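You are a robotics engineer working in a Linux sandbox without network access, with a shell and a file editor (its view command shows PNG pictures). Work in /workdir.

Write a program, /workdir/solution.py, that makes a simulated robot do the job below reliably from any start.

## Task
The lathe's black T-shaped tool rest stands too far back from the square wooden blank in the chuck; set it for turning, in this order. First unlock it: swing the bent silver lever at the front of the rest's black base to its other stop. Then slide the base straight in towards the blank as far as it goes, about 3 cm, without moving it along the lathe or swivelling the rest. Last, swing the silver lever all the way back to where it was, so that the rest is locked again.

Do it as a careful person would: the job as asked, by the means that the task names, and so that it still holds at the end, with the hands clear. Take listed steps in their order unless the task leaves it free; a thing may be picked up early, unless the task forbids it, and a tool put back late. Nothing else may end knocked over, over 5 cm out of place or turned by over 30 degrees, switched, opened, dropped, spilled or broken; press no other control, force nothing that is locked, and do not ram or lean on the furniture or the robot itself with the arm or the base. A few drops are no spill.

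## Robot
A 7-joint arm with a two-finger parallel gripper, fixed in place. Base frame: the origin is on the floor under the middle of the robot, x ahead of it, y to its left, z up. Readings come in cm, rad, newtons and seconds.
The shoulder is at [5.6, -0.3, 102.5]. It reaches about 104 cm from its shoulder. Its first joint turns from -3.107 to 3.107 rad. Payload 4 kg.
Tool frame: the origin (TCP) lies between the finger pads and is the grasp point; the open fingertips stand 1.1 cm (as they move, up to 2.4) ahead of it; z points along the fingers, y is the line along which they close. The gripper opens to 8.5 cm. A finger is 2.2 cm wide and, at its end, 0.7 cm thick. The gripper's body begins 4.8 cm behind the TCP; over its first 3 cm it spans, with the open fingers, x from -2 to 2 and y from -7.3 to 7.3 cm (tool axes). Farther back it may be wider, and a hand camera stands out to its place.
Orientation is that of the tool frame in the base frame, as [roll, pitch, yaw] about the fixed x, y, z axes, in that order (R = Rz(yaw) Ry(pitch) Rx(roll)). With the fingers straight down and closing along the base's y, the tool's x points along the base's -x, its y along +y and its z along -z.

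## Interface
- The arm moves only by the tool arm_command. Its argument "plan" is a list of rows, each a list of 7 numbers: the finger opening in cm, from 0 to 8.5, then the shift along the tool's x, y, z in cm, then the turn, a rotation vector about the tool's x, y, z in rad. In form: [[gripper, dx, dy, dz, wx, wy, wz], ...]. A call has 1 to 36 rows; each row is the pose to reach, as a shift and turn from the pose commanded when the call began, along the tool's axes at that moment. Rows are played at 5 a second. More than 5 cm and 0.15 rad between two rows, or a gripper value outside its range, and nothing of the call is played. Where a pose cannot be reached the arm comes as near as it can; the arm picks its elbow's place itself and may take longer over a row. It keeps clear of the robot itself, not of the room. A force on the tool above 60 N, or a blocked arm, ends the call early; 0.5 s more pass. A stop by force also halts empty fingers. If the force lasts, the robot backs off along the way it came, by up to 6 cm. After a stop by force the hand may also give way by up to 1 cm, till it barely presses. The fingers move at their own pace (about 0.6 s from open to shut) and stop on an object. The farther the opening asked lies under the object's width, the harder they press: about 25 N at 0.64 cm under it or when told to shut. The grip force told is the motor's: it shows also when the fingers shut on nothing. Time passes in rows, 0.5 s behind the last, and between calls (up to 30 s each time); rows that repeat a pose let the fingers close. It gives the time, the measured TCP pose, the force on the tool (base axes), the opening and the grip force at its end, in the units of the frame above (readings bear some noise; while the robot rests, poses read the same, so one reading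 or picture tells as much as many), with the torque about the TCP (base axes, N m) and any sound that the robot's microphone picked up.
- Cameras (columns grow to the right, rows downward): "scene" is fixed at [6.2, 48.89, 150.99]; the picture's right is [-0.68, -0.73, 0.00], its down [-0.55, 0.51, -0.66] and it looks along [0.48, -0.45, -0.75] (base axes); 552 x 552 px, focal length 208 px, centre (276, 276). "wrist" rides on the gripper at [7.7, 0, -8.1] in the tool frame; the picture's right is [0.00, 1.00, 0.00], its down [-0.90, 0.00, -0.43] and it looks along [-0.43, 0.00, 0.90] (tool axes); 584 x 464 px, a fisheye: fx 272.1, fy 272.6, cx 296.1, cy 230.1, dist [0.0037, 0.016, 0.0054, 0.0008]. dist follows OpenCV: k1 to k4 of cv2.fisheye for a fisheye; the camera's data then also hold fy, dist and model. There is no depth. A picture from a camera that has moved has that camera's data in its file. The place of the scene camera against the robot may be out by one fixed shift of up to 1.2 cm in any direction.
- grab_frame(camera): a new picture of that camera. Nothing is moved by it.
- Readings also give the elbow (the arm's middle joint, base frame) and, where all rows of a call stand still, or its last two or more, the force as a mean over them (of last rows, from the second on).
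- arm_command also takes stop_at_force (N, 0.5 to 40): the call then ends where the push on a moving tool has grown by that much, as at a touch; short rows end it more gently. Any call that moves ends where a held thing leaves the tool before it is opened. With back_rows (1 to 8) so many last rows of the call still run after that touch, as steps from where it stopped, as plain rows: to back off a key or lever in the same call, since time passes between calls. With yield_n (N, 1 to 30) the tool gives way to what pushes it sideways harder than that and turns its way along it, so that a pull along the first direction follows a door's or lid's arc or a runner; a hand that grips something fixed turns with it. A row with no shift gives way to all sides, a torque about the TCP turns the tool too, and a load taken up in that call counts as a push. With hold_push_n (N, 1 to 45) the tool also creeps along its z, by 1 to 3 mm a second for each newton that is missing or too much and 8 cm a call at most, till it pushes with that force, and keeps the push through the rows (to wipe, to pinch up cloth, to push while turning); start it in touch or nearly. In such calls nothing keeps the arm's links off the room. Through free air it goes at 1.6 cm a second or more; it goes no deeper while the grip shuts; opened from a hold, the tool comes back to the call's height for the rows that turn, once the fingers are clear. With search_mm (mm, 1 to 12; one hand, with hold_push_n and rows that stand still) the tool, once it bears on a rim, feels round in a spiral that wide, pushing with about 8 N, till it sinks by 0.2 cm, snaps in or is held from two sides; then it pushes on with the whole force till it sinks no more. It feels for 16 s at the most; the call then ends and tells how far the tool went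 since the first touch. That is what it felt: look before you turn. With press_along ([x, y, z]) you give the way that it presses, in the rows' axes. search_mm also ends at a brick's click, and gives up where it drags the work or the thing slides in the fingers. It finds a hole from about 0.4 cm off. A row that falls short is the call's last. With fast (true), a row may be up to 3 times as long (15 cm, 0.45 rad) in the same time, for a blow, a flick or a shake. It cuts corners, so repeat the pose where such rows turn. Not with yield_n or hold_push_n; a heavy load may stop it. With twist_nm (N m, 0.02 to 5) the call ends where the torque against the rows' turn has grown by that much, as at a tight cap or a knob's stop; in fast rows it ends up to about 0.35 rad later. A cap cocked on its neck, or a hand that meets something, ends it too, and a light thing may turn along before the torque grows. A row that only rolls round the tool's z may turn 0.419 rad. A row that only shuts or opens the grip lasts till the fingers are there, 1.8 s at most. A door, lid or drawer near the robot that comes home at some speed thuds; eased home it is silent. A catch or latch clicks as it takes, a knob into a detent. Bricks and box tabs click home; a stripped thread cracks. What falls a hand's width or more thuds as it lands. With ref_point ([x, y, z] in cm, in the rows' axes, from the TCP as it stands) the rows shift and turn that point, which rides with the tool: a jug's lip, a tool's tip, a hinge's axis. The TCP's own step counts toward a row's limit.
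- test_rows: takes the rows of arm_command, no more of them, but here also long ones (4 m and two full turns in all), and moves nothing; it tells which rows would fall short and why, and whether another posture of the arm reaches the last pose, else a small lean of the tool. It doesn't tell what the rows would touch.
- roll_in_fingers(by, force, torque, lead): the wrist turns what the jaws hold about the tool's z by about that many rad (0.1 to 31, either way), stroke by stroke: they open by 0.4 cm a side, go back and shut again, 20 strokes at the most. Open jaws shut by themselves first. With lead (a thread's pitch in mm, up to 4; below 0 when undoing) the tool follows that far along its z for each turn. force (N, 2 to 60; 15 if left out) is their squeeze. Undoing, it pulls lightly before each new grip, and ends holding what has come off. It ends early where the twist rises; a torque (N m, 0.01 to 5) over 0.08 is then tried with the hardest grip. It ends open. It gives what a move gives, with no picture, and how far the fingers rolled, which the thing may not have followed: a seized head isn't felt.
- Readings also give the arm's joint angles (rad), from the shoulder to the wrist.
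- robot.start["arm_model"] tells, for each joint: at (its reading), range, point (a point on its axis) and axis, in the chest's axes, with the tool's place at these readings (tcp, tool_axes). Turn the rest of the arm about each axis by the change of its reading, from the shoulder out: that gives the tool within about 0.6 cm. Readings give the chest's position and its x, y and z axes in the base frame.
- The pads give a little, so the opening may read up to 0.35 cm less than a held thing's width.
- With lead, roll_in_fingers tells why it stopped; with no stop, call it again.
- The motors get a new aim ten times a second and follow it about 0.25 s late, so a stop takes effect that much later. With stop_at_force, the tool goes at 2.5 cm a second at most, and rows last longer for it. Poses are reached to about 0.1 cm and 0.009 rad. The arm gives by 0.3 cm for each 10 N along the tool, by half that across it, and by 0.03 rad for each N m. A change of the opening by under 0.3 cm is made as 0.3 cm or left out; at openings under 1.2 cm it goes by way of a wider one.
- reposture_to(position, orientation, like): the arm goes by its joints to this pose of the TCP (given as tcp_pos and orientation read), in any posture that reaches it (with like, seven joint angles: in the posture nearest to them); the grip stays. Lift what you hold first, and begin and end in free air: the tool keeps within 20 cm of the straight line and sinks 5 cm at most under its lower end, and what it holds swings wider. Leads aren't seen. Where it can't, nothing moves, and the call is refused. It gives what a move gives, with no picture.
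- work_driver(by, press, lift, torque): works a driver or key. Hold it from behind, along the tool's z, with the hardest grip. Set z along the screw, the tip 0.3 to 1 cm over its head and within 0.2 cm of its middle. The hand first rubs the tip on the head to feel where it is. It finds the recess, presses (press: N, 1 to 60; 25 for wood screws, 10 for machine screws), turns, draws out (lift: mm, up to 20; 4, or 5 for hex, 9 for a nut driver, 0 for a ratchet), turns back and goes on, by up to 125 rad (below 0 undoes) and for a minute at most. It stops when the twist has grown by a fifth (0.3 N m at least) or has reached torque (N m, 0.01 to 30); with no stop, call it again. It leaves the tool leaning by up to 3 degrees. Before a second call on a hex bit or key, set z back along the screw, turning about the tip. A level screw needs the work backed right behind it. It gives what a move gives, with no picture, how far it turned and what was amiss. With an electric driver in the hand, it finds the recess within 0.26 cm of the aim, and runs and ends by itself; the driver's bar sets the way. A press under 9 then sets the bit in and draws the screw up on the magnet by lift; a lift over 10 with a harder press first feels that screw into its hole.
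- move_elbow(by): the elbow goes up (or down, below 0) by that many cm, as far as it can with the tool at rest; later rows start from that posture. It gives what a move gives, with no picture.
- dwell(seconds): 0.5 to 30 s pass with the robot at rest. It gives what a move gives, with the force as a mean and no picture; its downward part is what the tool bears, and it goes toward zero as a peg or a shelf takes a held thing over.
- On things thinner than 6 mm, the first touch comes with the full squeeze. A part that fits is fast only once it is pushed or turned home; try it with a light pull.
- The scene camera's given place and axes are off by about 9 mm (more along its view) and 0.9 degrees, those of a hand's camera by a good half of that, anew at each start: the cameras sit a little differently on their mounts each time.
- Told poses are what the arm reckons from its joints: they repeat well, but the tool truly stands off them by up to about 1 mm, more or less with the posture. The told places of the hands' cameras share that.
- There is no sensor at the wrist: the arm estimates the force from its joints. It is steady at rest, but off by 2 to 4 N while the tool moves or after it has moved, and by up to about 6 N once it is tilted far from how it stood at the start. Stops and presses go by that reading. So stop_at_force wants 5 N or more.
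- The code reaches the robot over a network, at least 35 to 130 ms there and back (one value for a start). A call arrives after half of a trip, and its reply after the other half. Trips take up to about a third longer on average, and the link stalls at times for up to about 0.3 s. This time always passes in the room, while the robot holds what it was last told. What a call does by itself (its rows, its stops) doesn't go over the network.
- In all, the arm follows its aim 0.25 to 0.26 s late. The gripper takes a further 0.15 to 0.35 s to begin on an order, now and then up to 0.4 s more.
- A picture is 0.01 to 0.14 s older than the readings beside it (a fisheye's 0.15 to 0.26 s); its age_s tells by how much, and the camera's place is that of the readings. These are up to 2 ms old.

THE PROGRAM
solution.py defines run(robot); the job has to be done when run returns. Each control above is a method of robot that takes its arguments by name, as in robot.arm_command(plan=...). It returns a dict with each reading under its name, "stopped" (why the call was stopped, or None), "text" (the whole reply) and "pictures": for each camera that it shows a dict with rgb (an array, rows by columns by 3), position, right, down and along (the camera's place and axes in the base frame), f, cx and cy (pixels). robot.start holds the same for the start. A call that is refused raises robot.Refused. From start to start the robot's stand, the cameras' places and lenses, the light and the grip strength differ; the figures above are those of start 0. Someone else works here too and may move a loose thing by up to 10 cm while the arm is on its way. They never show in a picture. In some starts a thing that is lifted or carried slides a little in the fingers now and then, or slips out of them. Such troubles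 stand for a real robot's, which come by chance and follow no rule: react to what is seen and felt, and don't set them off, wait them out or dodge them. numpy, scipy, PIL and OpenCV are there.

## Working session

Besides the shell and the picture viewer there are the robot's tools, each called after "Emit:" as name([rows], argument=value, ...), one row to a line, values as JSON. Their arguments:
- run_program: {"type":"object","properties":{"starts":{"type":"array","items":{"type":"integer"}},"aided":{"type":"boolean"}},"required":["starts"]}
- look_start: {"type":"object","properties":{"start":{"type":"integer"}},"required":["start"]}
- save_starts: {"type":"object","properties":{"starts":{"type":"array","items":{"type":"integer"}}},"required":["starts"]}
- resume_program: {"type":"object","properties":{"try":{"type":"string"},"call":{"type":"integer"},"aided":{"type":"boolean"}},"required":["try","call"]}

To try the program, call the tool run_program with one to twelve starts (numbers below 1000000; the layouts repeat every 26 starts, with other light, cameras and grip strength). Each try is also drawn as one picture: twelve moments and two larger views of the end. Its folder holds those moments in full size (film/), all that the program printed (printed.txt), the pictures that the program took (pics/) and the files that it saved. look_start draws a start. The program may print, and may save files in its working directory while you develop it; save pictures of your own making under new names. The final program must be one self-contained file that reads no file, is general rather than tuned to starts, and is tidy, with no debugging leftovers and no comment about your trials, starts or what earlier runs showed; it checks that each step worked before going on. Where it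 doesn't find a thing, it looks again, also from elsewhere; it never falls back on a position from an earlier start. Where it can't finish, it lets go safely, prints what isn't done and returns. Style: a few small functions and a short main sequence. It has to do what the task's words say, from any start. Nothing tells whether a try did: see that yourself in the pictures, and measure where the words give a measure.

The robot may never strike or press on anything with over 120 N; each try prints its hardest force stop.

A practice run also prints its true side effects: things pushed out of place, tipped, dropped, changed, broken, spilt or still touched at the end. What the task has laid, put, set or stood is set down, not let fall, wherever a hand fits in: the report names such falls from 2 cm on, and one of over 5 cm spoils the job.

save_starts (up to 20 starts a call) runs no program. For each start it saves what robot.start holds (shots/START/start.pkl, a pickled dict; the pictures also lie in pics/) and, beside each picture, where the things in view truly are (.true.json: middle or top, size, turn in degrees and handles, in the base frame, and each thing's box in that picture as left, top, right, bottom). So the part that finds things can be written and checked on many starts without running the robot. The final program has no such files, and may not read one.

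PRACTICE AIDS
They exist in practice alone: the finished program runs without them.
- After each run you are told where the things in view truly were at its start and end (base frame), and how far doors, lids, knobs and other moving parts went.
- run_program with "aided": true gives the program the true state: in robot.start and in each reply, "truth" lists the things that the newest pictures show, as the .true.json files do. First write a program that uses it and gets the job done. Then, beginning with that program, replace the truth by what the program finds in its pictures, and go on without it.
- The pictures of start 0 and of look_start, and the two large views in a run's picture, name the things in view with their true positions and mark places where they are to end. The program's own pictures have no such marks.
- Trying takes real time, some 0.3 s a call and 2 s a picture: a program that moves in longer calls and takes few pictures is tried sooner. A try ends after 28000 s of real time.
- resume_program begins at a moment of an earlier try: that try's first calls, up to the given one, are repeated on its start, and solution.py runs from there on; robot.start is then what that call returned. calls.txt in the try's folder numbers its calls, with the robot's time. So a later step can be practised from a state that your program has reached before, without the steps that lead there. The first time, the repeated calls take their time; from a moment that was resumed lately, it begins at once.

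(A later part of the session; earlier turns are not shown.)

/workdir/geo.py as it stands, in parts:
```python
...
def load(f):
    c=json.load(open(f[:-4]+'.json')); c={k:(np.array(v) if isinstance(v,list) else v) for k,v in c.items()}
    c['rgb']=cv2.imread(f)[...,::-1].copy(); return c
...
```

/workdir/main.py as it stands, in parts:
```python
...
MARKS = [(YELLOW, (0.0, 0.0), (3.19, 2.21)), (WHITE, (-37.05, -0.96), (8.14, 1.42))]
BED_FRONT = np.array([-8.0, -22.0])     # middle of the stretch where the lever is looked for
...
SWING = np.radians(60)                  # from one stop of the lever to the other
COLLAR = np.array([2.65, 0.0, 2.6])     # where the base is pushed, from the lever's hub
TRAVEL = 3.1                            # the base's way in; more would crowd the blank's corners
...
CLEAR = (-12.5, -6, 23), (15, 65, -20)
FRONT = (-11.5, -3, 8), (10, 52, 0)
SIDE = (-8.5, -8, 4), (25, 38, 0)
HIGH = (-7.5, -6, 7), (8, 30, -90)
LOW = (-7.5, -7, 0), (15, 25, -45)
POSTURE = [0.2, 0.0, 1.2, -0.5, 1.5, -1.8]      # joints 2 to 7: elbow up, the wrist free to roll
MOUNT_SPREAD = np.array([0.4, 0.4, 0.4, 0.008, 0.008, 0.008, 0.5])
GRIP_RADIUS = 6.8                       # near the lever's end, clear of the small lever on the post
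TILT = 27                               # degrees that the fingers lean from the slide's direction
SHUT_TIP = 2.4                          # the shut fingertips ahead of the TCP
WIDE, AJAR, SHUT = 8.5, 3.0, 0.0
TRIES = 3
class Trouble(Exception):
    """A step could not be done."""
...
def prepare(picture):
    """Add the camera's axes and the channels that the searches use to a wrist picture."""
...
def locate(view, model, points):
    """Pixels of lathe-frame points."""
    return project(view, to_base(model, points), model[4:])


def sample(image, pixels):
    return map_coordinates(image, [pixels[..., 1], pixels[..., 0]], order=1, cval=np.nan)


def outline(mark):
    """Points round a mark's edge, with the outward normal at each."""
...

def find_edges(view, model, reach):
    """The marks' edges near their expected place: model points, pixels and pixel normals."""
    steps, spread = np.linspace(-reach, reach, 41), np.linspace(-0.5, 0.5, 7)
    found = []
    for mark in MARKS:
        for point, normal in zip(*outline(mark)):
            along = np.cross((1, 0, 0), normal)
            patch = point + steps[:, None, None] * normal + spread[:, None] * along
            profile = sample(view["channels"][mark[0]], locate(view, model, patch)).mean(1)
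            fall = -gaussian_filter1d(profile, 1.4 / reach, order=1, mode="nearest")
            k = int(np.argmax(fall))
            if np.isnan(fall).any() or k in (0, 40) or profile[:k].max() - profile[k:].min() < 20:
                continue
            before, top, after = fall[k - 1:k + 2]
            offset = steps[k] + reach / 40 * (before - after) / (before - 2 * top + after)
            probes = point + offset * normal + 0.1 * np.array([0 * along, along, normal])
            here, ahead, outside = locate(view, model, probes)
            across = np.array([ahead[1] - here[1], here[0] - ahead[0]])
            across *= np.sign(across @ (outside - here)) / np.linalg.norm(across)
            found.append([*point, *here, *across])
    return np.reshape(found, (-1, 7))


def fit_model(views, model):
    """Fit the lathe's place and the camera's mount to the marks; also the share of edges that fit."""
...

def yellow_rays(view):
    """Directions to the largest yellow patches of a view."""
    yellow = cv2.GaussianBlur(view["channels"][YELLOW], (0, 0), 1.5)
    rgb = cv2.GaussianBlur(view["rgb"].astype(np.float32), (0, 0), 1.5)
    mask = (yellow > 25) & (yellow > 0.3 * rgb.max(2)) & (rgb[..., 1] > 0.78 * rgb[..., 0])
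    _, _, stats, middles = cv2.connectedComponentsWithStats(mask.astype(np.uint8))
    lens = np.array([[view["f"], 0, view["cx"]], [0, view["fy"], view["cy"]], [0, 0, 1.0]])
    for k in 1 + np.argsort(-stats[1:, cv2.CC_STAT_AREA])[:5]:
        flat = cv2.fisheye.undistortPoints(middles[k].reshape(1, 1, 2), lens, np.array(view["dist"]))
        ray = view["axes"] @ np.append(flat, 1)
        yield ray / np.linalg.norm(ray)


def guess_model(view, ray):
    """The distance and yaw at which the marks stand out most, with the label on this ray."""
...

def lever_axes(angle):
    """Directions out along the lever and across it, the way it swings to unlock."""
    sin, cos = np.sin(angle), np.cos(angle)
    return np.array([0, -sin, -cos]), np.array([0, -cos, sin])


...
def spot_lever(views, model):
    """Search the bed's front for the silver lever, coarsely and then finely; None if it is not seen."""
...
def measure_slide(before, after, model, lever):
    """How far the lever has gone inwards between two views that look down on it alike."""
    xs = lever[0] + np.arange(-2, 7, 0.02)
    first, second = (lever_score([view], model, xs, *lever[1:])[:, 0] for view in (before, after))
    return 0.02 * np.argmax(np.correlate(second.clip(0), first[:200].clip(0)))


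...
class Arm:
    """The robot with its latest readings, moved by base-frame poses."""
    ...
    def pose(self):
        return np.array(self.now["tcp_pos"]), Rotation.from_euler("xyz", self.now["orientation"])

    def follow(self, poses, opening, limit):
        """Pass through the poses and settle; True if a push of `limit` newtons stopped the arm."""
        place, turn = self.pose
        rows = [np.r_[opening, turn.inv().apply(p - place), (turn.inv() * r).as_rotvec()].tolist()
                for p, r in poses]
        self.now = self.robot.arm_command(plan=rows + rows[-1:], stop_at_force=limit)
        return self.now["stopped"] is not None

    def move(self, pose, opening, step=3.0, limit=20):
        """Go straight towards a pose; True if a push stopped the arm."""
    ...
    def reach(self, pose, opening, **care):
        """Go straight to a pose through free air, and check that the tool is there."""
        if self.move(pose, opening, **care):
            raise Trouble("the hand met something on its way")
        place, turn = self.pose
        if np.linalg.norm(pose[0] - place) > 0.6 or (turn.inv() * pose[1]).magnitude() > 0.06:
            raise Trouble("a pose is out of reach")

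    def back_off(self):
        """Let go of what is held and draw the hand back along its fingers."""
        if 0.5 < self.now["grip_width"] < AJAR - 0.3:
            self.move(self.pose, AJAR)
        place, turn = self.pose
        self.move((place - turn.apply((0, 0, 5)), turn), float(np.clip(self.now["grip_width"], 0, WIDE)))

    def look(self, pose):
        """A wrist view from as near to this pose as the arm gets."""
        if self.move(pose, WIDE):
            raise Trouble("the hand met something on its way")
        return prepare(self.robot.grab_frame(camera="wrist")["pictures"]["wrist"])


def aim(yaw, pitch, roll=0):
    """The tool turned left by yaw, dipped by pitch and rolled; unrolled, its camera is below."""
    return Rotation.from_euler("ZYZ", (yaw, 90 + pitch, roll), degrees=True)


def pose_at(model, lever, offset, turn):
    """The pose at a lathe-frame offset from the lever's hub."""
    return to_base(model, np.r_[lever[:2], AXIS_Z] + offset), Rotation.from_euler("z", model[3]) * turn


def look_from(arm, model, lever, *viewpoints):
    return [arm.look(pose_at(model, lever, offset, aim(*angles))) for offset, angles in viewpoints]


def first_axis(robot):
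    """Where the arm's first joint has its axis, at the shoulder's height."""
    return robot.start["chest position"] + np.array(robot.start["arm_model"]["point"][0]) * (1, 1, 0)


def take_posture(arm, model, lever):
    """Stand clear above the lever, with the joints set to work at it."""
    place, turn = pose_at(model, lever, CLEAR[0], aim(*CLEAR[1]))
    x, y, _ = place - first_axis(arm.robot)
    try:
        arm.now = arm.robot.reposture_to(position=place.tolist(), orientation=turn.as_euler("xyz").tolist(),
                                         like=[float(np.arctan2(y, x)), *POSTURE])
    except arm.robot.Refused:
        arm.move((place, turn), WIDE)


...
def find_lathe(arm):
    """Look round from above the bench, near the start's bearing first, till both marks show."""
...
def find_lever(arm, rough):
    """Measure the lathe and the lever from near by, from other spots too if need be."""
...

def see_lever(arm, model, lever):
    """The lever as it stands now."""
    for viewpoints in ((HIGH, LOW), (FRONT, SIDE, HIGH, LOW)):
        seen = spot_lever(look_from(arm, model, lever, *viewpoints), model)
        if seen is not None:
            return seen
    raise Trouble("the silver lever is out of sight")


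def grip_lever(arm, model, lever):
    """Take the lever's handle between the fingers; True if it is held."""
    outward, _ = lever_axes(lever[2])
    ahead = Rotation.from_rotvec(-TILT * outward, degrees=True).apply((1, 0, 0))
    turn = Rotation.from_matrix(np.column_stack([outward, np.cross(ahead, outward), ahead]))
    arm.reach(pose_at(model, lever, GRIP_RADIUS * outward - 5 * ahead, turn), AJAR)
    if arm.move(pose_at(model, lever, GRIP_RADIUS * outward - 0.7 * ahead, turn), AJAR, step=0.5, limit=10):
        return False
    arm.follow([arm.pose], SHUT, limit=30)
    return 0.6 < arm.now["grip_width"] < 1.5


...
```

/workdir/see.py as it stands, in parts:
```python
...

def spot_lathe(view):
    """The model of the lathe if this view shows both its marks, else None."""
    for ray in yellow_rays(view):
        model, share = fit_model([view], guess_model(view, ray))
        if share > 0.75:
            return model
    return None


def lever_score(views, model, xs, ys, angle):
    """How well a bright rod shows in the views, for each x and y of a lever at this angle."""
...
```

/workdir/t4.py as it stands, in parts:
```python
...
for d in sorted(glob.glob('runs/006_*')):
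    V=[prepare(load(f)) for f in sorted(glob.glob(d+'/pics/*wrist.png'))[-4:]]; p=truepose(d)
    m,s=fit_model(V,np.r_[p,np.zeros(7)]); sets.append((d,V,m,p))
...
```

```bash
cd /workdir && python3 - <<'E'
s=open('main.py').read()
a=s.index('def grip_lever(')
s=s[:a]+'''def hand_at(angle, back=0.7):
    """Offset from the hub and turn of a hand `back` cm before the handle of a lever at this angle."""
    outward, _ = lever_axes(angle)
    ahead = Rotation.from_rotvec(-TILT * outward, degrees=True).apply((1, 0, 0))
    turn = Rotation.from_matrix(np.column_stack([outward, np.cross(ahead, outward), ahead]))
    return GRIP_RADIUS * outward - back * ahead, turn


def grip_lever(arm, model, lever):
    """Take the lever's handle between the fingers; True if it is held."""
    arm.reach(pose_at(model, lever, *hand_at(lever[2], back=5)), AJAR)
    if arm.move(pose_at(model, lever, *hand_at(lever[2])), AJAR, step=0.5, limit=10):
        return False
    arm.follow([arm.pose], SHUT, limit=30)
    return 0.6 < arm.now["grip_width"] < 1.5


def turn_lever(arm, model, lever, goal, way):
    """Carry the held lever round to the goal and slowly on; True if its stop is felt there."""
    arc = [hand_at(angle) for angle in np.linspace(lever[2], goal, 19)[1:]]
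    beyond = [hand_at(goal + way * angle) for angle in np.radians(np.arange(1, 17))]
    for offset, _ in beyond:
        offset[1] = arc[-1][0][1]               # else the hand would drag the base along the bed
    stopped = arm.follow([pose_at(model, lever, *hand) for hand in arc + beyond], SHUT, limit=12)
    return stopped and np.linalg.norm(arm.pose[0] - pose_at(model, lever, *arc[-1])[0]) < 0.7


def swing_lever(arm, model, lever, way):
    """Swing the lever to its other stop (way 1 unlocks, -1 locks); the lever as it is seen then."""
    seen, goal = lever, lever[2] + way * SWING
    for _ in range(TRIES):
        felt = grip_lever(arm, model, seen) and turn_lever(arm, model, seen, goal, way)
        arm.back_off()
        seen = see_lever(arm, model, lever)
        if felt and abs(seen[2] - goal) < np.radians(6):
            return seen
    raise Trouble("the lever does not get to its stop")


def push_base(arm, model, lever, depth):
    """Push the base in with the shut fingers; the depth reached, and whether it would go no farther."""
    turn = aim(0, TILT, -90)
    touch = COLLAR - turn.apply((0, 0, SHUT_TIP))
    clear, end = (pose_at(model, lever, touch + (x, 0, 0), turn) for x in (-4.5, depth))
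    arm.reach(clear, SHUT)
    blocked = arm.move(end, SHUT, step=0.3) or arm.move(end, SHUT)  # again, for the arm gives a little
    short = Rotation.from_euler("z", -model[3]).apply(end[0] - arm.pose[0])[0]
    arm.reach(clear, SHUT)
    return depth - short, blocked


def slide_base(arm, model, lever):
    """Slide the base in, most of the way and then by what the pictures show to be left; how far it went."""
    before, = look_from(arm, model, lever, HIGH)
    depth = TRAVEL - 0.6
    for _ in range(1 + TRIES):
        depth, blocked = push_base(arm, model, lever, depth)
        after, = look_from(arm, model, lever + (depth, 0, 0), HIGH)
        slid = measure_slide(before, after, model, lever)
        if slid > TRAVEL - (0.5 if blocked else 0.11):
            return slid
        if blocked or abs(slid - depth) > 1:
            break
        depth += TRAVEL - slid
    raise Trouble(f"the base went in by only {slid:.1f} cm")


def run(robot):
    arm, to_do = Arm(robot), "unlocking, sliding in, locking"
    try:
        model, lever = find_lever(arm, find_lathe(arm))
        swing_lever(arm, model, lever, 1)
        to_do = "sliding in, locking"
        slid = slide_base(arm, model, lever + (0, 0, SWING))
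        to_do = "locking with the base in"
        seen = swing_lever(arm, model, lever + (slid, 0, SWING), -1)
        if seen[0] < lever[0] + slid - 0.8:
            raise Trouble("the base has come back out")
        to_do = "drawing the hand back"
        arm.reach(pose_at(model, lever, FRONT[0], aim(*FRONT[1])), WIDE)
        print(f"The rest is locked again, {slid:.1f} cm nearer to the blank.")
    except (Trouble, robot.Refused) as trouble:
        print(f"Stopped: {trouble}. Not done: {to_do}.")
        arm.back_off()
'''
open('main.py','w').write(s)
E
cat > brief.py <<'E'
import sys,glob,re
for d in sum([sorted(glob.glob(p)) for p in sys.argv[1:]],[]):
    print(d); out=[]
    for l in open(d+'/log.txt'):
        l=l.strip()
        if l.startswith('== fit_model'):
            if float(l.split()[-1])>.3: out.append('fit'+l.split()[-1])
        elif l.startswith('=='): out.append(l[3:].replace('spot_lever','spot').replace('measure_slide','SLID').replace('_lever','').replace('_base',''))
        elif 'stopped in' in l or 'reach' in l or 'REFUSED' in l:
            m=re.search(r"\['(.{0,50})",l); t=re.search(r' L=.*',l); out.append('<'+l.split()[1]+' '+(m[1][:18] if m and 'stopped in' in m[1] else l[-150:])+(t[0] if t else '')+'>')
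    print('  ',' | '.join(out))
E
cat main.py dbg.py > solution.py
```

```text
(no output)
```

Emit:
run_program(starts=[7,6,4], aided=true)

```text
start 7: the program ran to its end; ended at 133 s after 48 calls; force stops 0; side effects: none; picture: runs/014_start7/film.png
truly, at the start (base frame, cm): tool rest base lever middle [18.6, -55.5, 100.0], turned to -0.0 degrees (shut 0.0, open 60.0); tool rest base middle [25.3, -59.3, 102.9], slid to 3.0 (shut 0.0, open 3.0); tool rest middle [23.0, -57.7, 110.4], turned to -0.0 degrees (shut -60.0, open 60.0)
truly, at the end (base frame, cm): tool rest base lever middle [20.8, -57.7, 100.0], turned to -0.0 degrees (shut 0.0, open 60.0); tool rest base middle [27.5, -61.5, 102.9], slid to -0.12 (shut 0.0, open 3.0); tool rest post lever middle [22.3, -60.9, 106.0], turned to 0.2 degrees (shut 0.0, open 70.0); tool rest middle [25.2, -59.9, 110.4], turned to 0.0 degrees (shut -60.0, open 60.0); tool rest post middle [25.4, -59.1, 104.7], slid to -0.01 (shut 0.0, open 2.2); clump of shavings on the lathe bed by the tailstoc middle [23.2, -64.3, 101.4], turned -135.0 degrees; live centre middle [24.2, -67.8, 113.0], turned to -0.0 degrees (shut 0.0, open 360.0); walnut blank middle [31.4, -60.5, 113.0], turned -135.0 degrees; clump of shavings on the lathe bed under the blank middle [32.0, -55.8, 101.3], turned -135.0 degrees; tailstock quill middle [20.7, -71.2, 113.0], slid to -0.0 (shut 0.0, open 4.0); second chuck jaw middle [35.8, -52.3, 113.5], slid to 0.0 (shut 0.0, open 0.3); tailstock middle [19.2, -73.4, 106.8], slid to 0.0 (shut 0.0, open 20.0); clump of shavings before the tool rest middle [23.5, -53.5, 86.8], turned -135.0 degrees; third chuck jaw middle [37.3, -53.8, 110.3], slid to 0.0 (shut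 0.0, open 0.3); clump of shavings on the lathe bed by the headstoc middle [36.6, -50.7, 101.8], turned -135.0 degrees; first chuck jaw middle [38.1, -54.6, 115.7], slid to 0.0 (shut 0.0, open 0.3)
truly, parts that move: tool rest base lever turns from 0 (shut) to 60 (open) degrees: -0 at the start, -0 to 60 on the way, -0 at the end; tool rest base slides from 0 (shut) to 30 (open) mm: 30 at the start, -1.5 to 30 on the way, -1.2 at the end; tool rest turns from -60 (shut) to 60 (open) degrees: -0 at the start, -0 to -0 on the way, 0 at the end; tool rest post lever turns from 0 (shut) to 70 (open) degrees: 0 at the start, 0 to 0.2 on the way, 0.2 at the end; tool rest post slides from 0 (shut) to 22 (open) mm: -0 at the start, -0.1 to -0 on the way, -0.1 at the end; second chuck jaw slides from 0 (shut) to 3 (open) mm: 0 at the start, 0 to 0 on the way, 0 at the end; chuck scroll ring turns from 0 (shut) to 150 (open) degrees: 0 at the start, 0 to 0 on the way, 0 at the end; live centre turns from 0 (shut) to 360 (open) degrees: -0 at the start, -0 to -0 on the way, -0 at the end
The rest is locked again, 3.1 cm nearer to the blank.

start 6: the program ran to its end; ended at 161 s after 54 calls; force stops 0; side effects: none; picture: runs/014_start6/film.png
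truly, at the start (base frame, cm): tool rest base lever middle [57.4, -11.1, 100.0], turned to -0.0 degrees (shut 0.0, open 60.0); tool rest base middle [64.8, -9.1, 102.9], slid to 3.0 (shut 0.0, open 3.0); second chuck jaw middle [67.3, 3.3, 113.5], slid to 0.0 (shut 0.0, open 0.3); spindle handwheel middle [70.0, 14.1, 113.0], turned to 0.0 degrees (shut 0.0, open 360.0); chuck scroll ring middle [70.0, 5.9, 113.0], turned to 0.0 degrees (shut 0.0, open 150.0); clump of shavings on the lathe bed by the headstoc middle [66.8, 5.0, 101.8], turned -90.0 degrees; belt tension lever middle [62.2, 8.7, 92.2], turned to -0.0 degrees (shut 0.0, open 80.0); third chuck jaw middle [69.5, 3.3, 110.3], slid to 0.0 (shut 0.0, open 0.3); tool rest middle [62.1, -9.6, 110.4], turned to -0.0 degrees (shut -60.0, open 60.0); first chuck jaw middle [70.5, 3.3, 115.7], slid to 0.0 (shut 0.0, open 0.3); tool rest post lever middle [60.7, -12.4, 106.0], turned to 0.0 degrees (shut 0.0, open 70.0); clump of shavings on the lathe bed under the blank middle [67.1, -1.9, 101.3], turned -90.0 degrees; walnut blank middle [70.0, -5.6, 113.0], turned -90.0 degrees
truly, at the end (base frame, cm): tool rest base lever middle [60.4, -11.1, 100.0], turned to -0.0 degrees (shut 0.0, open 60.0); tool rest base middle [67.9, -9.1, 102.9], slid to -0.05 (shut 0.0, open 3.0); tool rest post lever middle [63.8, -12.4, 106.0], turned to 0.2 degrees (shut 0.0, open 70.0); tool rest middle [65.2, -9.6, 110.4], turned to 0.0 degrees (shut -60.0, open 60.0); tool rest post middle [64.6, -8.9, 104.7], slid to -0.01 (shut 0.0, open 2.2); clump of shavings on the lathe bed by the tailstoc middle [66.9, -14.1, 101.4], turned -90.0 degrees; live centre middle [70.0, -15.8, 113.0], turned to -0.0 degrees (shut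 0.0, open 360.0); walnut blank middle [70.0, -5.6, 113.0], turned -90.0 degrees; clump of shavings on the lathe bed under the blank middle [67.1, -1.9, 101.3], turned -90.0 degrees; tailstock quill middle [70.0, -20.7, 113.0], slid to -0.0 (shut 0.0, open 4.0); second chuck jaw middle [67.3, 3.3, 113.5], slid to 0.0 (shut 0.0, open 0.3); tailstock middle [70.5, -23.4, 106.8], slid to 0.0 (shut 0.0, open 20.0); clump of shavings before the tool rest middle [59.5, -6.2, 86.8], turned -90.0 degrees; third chuck jaw middle [69.5, 3.3, 110.3], slid to 0.0 (shut 0.0, open 0.3); clump of shavings on the lathe bed by the headstoc middle [66.8, 5.0, 101.8], turned -90.0 degrees; first chuck jaw middle [70.5, 3.3, 115.7], slid to 0.0 (shut 0.0, open 0.3)
truly, parts that move: tool rest base lever turns from 0 (shut) to 60 (open) degrees: -0 at the start, -0 to 60 on the way, -0 at the end; tool rest base slides from 0 (shut) to 30 (open) mm: 30 at the start, -0.5 to 30 on the way, -0.5 at the end; second chuck jaw slides from 0 (shut) to 3 (open) mm: 0 at the start, 0 to 0 on the way, 0 at the end; spindle handwheel turns from 0 (shut) to 360 (open) degrees: 0 at the start, 0 to 0 on the way, 0 at the end; chuck scroll ring turns from 0 (shut) to 150 (open) degrees: 0 at the start, 0 to 0 on the way, 0 at the end; belt tension lever turns from 0 (shut) to 80 (open) degrees: -0 at the start, -0 to -0 on the way, -0 at the end; third chuck jaw slides from 0 (shut) to 3 (open) mm: 0 at the start, 0 to 0 on the way, 0 at the end; tool rest turns from -60 (shut) to 60 (open) degrees: -0 at the start, -0 to -0 on the way, 0 at the end
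The rest is locked again, 3.1 cm nearer to the blank.

start 4: the program ran to its end; ended at 126 s after 46 calls; force stops 0; side effects: none; picture: runs/014_start4/film.png
truly, at the start (base frame, cm): tool rest base lever middle [32.7, -55.5, 100.0], turned to -0.0 degrees (shut 0.0, open 60.0); tool rest base middle [39.4, -59.3, 102.9], slid to 3.0 (shut 0.0, open 3.0); second chuck jaw middle [49.9, -52.3, 113.5], slid to 0.0 (shut 0.0, open 0.3); spindle handwheel middle [59.5, -46.6, 113.0], turned to 0.0 degrees (shut 0.0, open 360.0); tool rest middle [37.2, -57.7, 110.4], turned to -0.0 degrees (shut -60.0, open 60.0); chuck scroll ring middle [53.7, -52.4, 113.0], turned to 0.0 degrees (shut 0.0, open 150.0); first chuck jaw middle [52.2, -54.6, 115.7], slid to 0.0 (shut 0.0, open 0.3); third chuck jaw middle [51.5, -53.8, 110.3], slid to 0.0 (shut 0.0, open 0.3); tool rest post middle [37.3, -56.9, 104.7], slid to -0.0 (shut 0.0, open 2.2); clump of shavings on the lathe bed by the headstoc middle [50.8, -50.7, 101.8], turned -135.0 degrees; tool rest post lever middle [34.2, -58.7, 106.0], turned to 0.0 degrees (shut 0.0, open 70.0); belt tension lever middle [50.2, -44.9, 92.2], turned to -0.0 degrees (shut 0.0, open 80.0); clump of shavings on the lathe bed under the blank middle [46.1, -55.8, 101.3], turned -135.0 degrees; walnut blank middle [45.6, -60.5, 113.0], turned -135.0 degrees
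truly, at the end (base frame, cm): tool rest base lever middle [34.9, -57.7, 100.0], turned to -0.0 degrees (shut 0.0, open 60.0); tool rest base middle [41.6, -61.5, 102.9], slid to -0.11 (shut 0.0, open 3.0); tool rest post lever middle [36.4, -60.9, 106.0], turned to 0.2 degrees (shut 0.0, open 70.0); tool rest middle [39.4, -59.9, 110.4], turned to 0.0 degrees (shut -60.0, open 60.0); tool rest post middle [39.5, -59.1, 104.7], slid to -0.01 (shut 0.0, open 2.2); clump of shavings on the lathe bed by the tailstoc middle [37.3, -64.3, 101.4], turned -135.0 degrees; live centre middle [38.3, -67.8, 113.0], turned to -0.0 degrees (shut 0.0, open 360.0); walnut blank middle [45.6, -60.5, 113.0], turned -135.0 degrees; clump of shavings on the lathe bed under the blank middle [46.1, -55.8, 101.3], turned -135.0 degrees; tailstock quill middle [34.9, -71.2, 113.0], slid to -0.0 (shut 0.0, open 4.0); second chuck jaw middle [49.9, -52.3, 113.5], slid to 0.0 (shut 0.0, open 0.3); tailstock middle [33.3, -73.4, 106.8], slid to 0.0 (shut 0.0, open 20.0); clump of shavings before the tool rest middle [37.7, -53.5, 86.8], turned -135.0 degrees; third chuck jaw middle [51.5, -53.8, 110.3], slid to 0.0 (shut 0.0, open 0.3); clump of shavings on the lathe bed by the headstoc middle [50.8, -50.7, 101.8], turned -135.0 degrees; first chuck jaw middle [52.2, -54.6, 115.7], slid to 0.0 (shut 0.0, open 0.3)
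truly, parts that move: tool rest base lever turns from 0 (shut) to 60 (open) degrees: -0 at the start, -0 to 60 on the way, -0 at the end; tool rest base slides from 0 (shut) to 30 (open) mm: 30 at the start, -1.2 to 30 on the way, -1.1 at the end; second chuck jaw slides from 0 (shut) to 3 (open) mm: 0 at the start, 0 to 0 on the way, 0 at the end; spindle handwheel turns from 0 (shut) to 360 (open) degrees: 0 at the start, 0 to 0 on the way, 0 at the end; tool rest turns from -60 (shut) to 60 (open) degrees: -0 at the start, -0 to -0 on the way, 0 at the end; chuck scroll ring turns from 0 (shut) to 150 (open) degrees: 0 at the start, 0 to 0 on the way, 0 at the end; first chuck jaw slides from 0 (shut) to 3 (open) mm: 0 at the start, 0 to 0 on the way, 0 at the end; third chuck jaw slides from 0 (shut) to 3 (open) mm: 0 at the start, 0 to 0 on the way, 0 at the end
The rest is locked again, 3.1 cm nearer to the blank.
```

```bash
cd /workdir && python3 brief.py 'runs/014_*'
```

```text
runs/014_start4
   fit1.0 | fit0.962 | spot [-8.0, -22.236, 0.7] | grip 1.0 | <40.7 stopped in row 26: L=60.0[35.0, -54.9, 102.5] B=3.0 P=0.1 R=0.0> | turn 1.0 | spot [-7.955, -21.692, 1.761] | push 2.434 0.0 | SLID 2.52 | push 3.028 0.0 | SLID 3.08 | grip 1.0 | <106.6 stopped in row 33: L=-0.0[37.1, -57.1, 102.5] B=-0.11 P=0.2 R=0.0> | turn 1.0 | spot [-5.0, -22.32, 0.693]
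runs/014_start6
   fit0.731 | fit1.0 | fit0.933 | spot [-7.955, -22.248, 0.698] | grip 1.0 | <58.6 stopped in row 27: L=60.0[58.5, -9.1, 102.5] B=3.0 P=0.1 R=0.0> | turn 1.0 | spot [-7.745, -22.036, 1.731] | push 2.481 0.0 | SLID 2.6 | push 3.021 0.0 | SLID 2.96 | push 3.061 0.0 | SLID 3.06 | grip 1.0 | <141.5 stopped in row 34: L=-0.0[61.5, -9.1, 102.5] B=-0.05 P=0.2 R=0.0> | turn 1.0 | spot [-4.895, -22.272, 0.693]
runs/014_start7
   fit1.0 | fit0.904 | spot [-7.895, -22.164, 0.702] | grip 1.0 | <49.6 stopped in row 27: L=60.0[20.8, -54.8, 102.5] B=3.0 P=0.1 R=0.0> | turn 1.0 | spot [-7.745, -22.0, 1.736] | push 2.513 0.0 | SLID 2.68 | push 2.994 0.0 | SLID 3.1 | grip 1.0 | <113.4 stopped in row 31: L=-0.0[23.0, -57.0, 102.5] B=-0.12 P=0.2 R=0.0> | turn 1.0 | spot [-4.955, -22.404, 0.686]
```

```bash
cd /workdir && python3 - <<'E'
s=open('main.py').read()
old=s[s.index("    beyond = [hand_at"):s.index("    stopped = arm.follow([pose_at")]
new='''    beyond = [hand_at(goal + way * angle) for angle in np.radians(np.linspace(0, 20, 17)[1:])]
    if way > 0:                                 # do not drag the freed base along the bed
        for offset, _ in beyond:
            offset[1] = arc[-1][0][1]
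'''
s=s.replace(old,new)
open('main.py','w').write(s)
E
cat > t6.py <<'E'
from main import *
from geo import load
import glob,re,sys
np.set_printoptions(precision=2,suppress=True,linewidth=170)
rng=np.random.default_rng(0)
for d in sum([sorted(glob.glob(p)) for p in sys.argv[1:]],[]):
    L=[l for l in open(d+'/log.txt')]; k=next(i for i,l in enumerate(L) if l.startswith('== spot'))
    n=sum(l.startswith('  look') for l in L[:k]); fits=[np.array(eval(l[13:l.index(']')+1])) for l in L[:k] if l.startswith('== fit')]
    fs=sorted(glob.glob(d+'/pics/*wrist.png'))[1:]; V=[prepare(load(f)) for f in fs[n-4:n]]; m=fits[-1]
    print(d,'rough err',fits[-2][:4]-m[:4],'mount',m[4:7],end=' | ')
    for mag in(1,1.5,2):
        ok=0
        for _ in range(6):
            e=rng.normal(size=3); e*=mag/np.linalg.norm(e)
            f,s=fit_model(V,np.r_[m[:3]+e,m[3]+rng.normal()*.015,np.zeros(7)]); ok+=s>.7 and np.linalg.norm(f[:3]-m[:3])<.15
            if s>.7 and np.linalg.norm(f[:3]-m[:3])>.15: print('WRONG',round(s,2),f[:3]-m[:3],end=' ')
        print(mag,ok,end='; ')
    print()
E
python3 t6.py 'runs/014_*' runs/012_start1
```

```text
runs/014_start4 rough err [-0.4   0.49 -0.47  0.01] mount [-0.29  0.36  0.2 ] | 1 3; 1.5 3; WRONG 0.84 [ 1.26  0.73 -0.17] 2 0; 
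runs/014_start6 rough err [ 0.35 -0.27 -0.74  0.  ] mount [ 0.36  0.18 -0.56] | 1 5; 1.5 2; 2 2; 
runs/014_start7 rough err [-0.28  0.27 -0.33  0.01] mount [ 0.32  0.3  -0.07] | 1 6; 1.5 0; WRONG 0.76 [-1.16 -0.71  0.01] WRONG 0.87 [-0.08  0.16  0.01] 2 1; 
runs/012_start1 rough err [ 0.57 -0.24  0.05  0.  ] mount [ 0.15 -0.37 -0.42] | 1 4; 1.5 1; 2 0; 
```

```bash
cd /workdir && python3 - <<'E'
s=open('main.py').read()
old=s[s.index("def find_edges("):s.index("def yellow_rays(")]
new='''def find_mark(view, model, mark):
    """How far from its expected place on the bed's front a mark stands out most."""
    points, normals = outline(mark)
    shifts = np.insert(np.mgrid[-3:3.1:0.2, -3:3.1:0.2].reshape(2, -1).T, 0, 0, 1)
    inside, outside = (sample(view["channels"][mark[0]], locate(view, model, rim + shifts[:, None]))
                       for rim in (points - 0.25 * normals, points + 0.25 * normals))
    return shifts[np.nan_to_num(inside - outside).clip(-60, 60).sum(1).argmax()]


def find_edges(view, model, reach):
    """The edges of the marks in a view: model points, pixels and pixel normals."""
    steps, spread = np.linspace(-reach, reach, 41), np.linspace(-0.5, 0.5, 7)
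    found = []
    for mark in MARKS:
        shift = find_mark(view, model, mark) if reach > 0.5 else 0
        for point, normal in zip(*outline(mark)):
            along = np.cross((1, 0, 0), normal)
            patch = point + shift + steps[:, None, None] * normal + spread[:, None] * along
            profile = sample(view["channels"][mark[0]], locate(view, model, patch)).mean(1)
            fall = -gaussian_filter1d(profile, 1.4 / reach, order=1, mode="nearest")
            k = int(np.argmax(fall))
            if np.isnan(fall).any() or k in (0, 40) or profile[:k].max() - profile[k:].min() < 20:
                continue
            before, top, after = fall[k - 1:k + 2]
            offset = steps[k] + reach / 40 * (before - after) / (before - 2 * top + after)
            probes = point + shift + offset * normal + 0.1 * np.array([0 * along, along, normal])
            here, ahead, outside = locate(view, model, probes)
            across = np.array([ahead[1] - here[1], here[0] - ahead[0]])
            across *= np.sign(across @ (outside - here)) / np.linalg.norm(across)
            found.append([*point, *here, *across])
    return np.reshape(found, (-1, 7))


def fit_model(views, model):
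    """Fit the lathe's place and the camera's mount to the marks; also the share of edges that fit."""
    def misses(guess):
        return guess[10] + np.concatenate([((locate(view, guess, e[:, :3]) - e[:, 3:5]) * e[:, 5:]).sum(1)
                                           for view, e in zip(views, edges)])

    for reach in (0.8, 0.6, 0.4):
        edges = [find_edges(view, model, reach) for view in views]
        if sum(map(len, edges)) < 12:
            return model, 0.0
        model = least_squares(lambda guess: np.r_[misses(guess), 0.5 * guess[4:] / MOUNT_SPREAD],
                              model, loss="soft_l1", f_scale=0.5, x_scale="jac").x
    expected = len(views) * sum(len(outline(mark)[0]) for mark in MARKS)
    return model, np.sum(np.abs(misses(model)) < 0.8) / expected


'''
open('main.py','w').write(s.replace(old,new))
E
sed -i 's/for mag in(1,1.5,2)/for mag in(1,2,3)/' t6.py; python3 t6.py 'runs/014_*' runs/012_start1
cat > t7.py <<'E'
from main import *
from geo import load
import glob,re,sys
np.set_printoptions(precision=2,suppress=True,linewidth=170)
for d in sum([sorted(glob.glob(p)) for p in sys.argv[1:]],[]):
    L=[l for l in open(d+'/log.txt')]; k=next(i for i,l in enumerate(L) if l.startswith('== spot'))
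    n=sum(l.startswith('  look') for l in L[:k]); fits=[np.array(eval(l[13:l.index(']')+1])) for l in L[:k] if l.startswith('== fit')]
    fs=sorted(glob.glob(d+'/pics/*wrist.png'))[1:]; m=fits[-1]; print(d)
    for f in fs[:n-4]:
        v=prepare(load(f)); o=[]
        for ray in yellow_rays(v):
            g,s=fit_model([v],guess_model(v,ray)); o.append((round(float(s),2),round(float(np.linalg.norm(g[:3]-m[:3])),1)))
        print('   ',o)
E
python3 t7.py 'runs/014_*' runs/012_start1
```

```text
runs/014_start4 rough err [-0.4   0.49 -0.47  0.01] mount [-0.29  0.36  0.2 ] | 1 6; 2 6; 3 5; 
runs/014_start6 rough err [ 0.35 -0.27 -0.74  0.  ] mount [ 0.36  0.18 -0.56] | 1 6; 2 6; 3 6; 
runs/014_start7 rough err [-0.28  0.27 -0.33  0.01] mount [ 0.32  0.3  -0.07] | 1 6; 2 6; 3 6; 
runs/012_start1 rough err [ 0.57 -0.24  0.05  0.  ] mount [ 0.15 -0.37 -0.42] | 1 6; 2 6; 3 6; 
runs/014_start4
    [(1.0, 0.8)]
runs/014_start6
    [(0.73, 6.3)]
    [(1.0, 0.9), (0.0, 90.2), (0.0, 93.7), (0.0, 97.8)]
runs/014_start7
    [(0.0, 68.0), (0.0, 60.9), (0.0, 68.4), (0.0, 58.0), (0.0, 51.0)]
    [(1.0, 0.5), (0.0, 71.5), (0.0, 44.6), (0.0, 44.6)]
runs/012_start1
    [(1.0, 0.6)]
```

```bash
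cd /workdir && python3 - <<'E'
s=open('main.py').read()
s=s.replace('''def lever_axes(angle):''','''def spot_lathe(view):
    """The model of the lathe if this view shows both its marks, else None."""
    for ray in yellow_rays(view):
        model, share = fit_model([view], guess_model(view, ray))
        if share > 0.8:
            return model
    return None


def lever_axes(angle):''')
old=s[s.index("def take_posture("):s.index("def see_lever(")]
new='''def take_posture(arm, model):
    """Stand clear above the bed's front, with the joints set to work at it."""
    place, turn = pose_at(model, BED_FRONT, CLEAR[0], aim(*CLEAR[1]))
    x, y, _ = place - first_axis(arm.robot)
    try:
        arm.now = arm.robot.reposture_to(position=place.tolist(), orientation=turn.as_euler("xyz").tolist(),
                                         like=[float(np.arctan2(y, x)), *POSTURE])
    except arm.robot.Refused:
        arm.move((place, turn), WIDE)


# ---------------------------------------------------------------- the job

def find_lathe(arm):
    """Look round from above the bench till the lathe shows, then make sure of it from straight before it."""
    axis = first_axis(arm.robot)
    x, y, _ = arm.pose[0] - axis
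    start = np.degrees(np.arctan2(y, x))
    for turn in (0, 30, -30, 60, 45, 15, -15, -45, -60):
        bearing = start - np.copysign(1, start) * turn
        place = axis + Rotation.from_euler("z", bearing, degrees=True).apply((33, 0, 22.5))
        rough = spot_lathe(arm.look((place, aim(bearing + 5, 56))))
        if rough is not None:
            take_posture(arm, rough)
            views = look_from(arm, rough, BED_FRONT, CLEAR)
            model, share = fit_model(views, rough)
            model = model if share > 0.7 else spot_lathe(views[0])
            if model is not None:
                return model
    raise Trouble("the lathe was not found")


def find_lever(arm, rough):
    """Measure the lathe and the lever from near by, from other spots too if need be."""
    for aside in (0, -3, 3):
        views = look_from(arm, rough, BED_FRONT + (0, aside), FRONT, SIDE, HIGH, LOW)
        model, share = fit_model(views, rough)
        lever = spot_lever(views, model) if share > 0.7 else None
        if lever is not None:
            return model, lever
    raise Trouble("the silver lever was not found")


'''
open('main.py','w').write(s.replace(old,new))
E
cat main.py dbg.py > solution.py
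```

```text
(no output)
```

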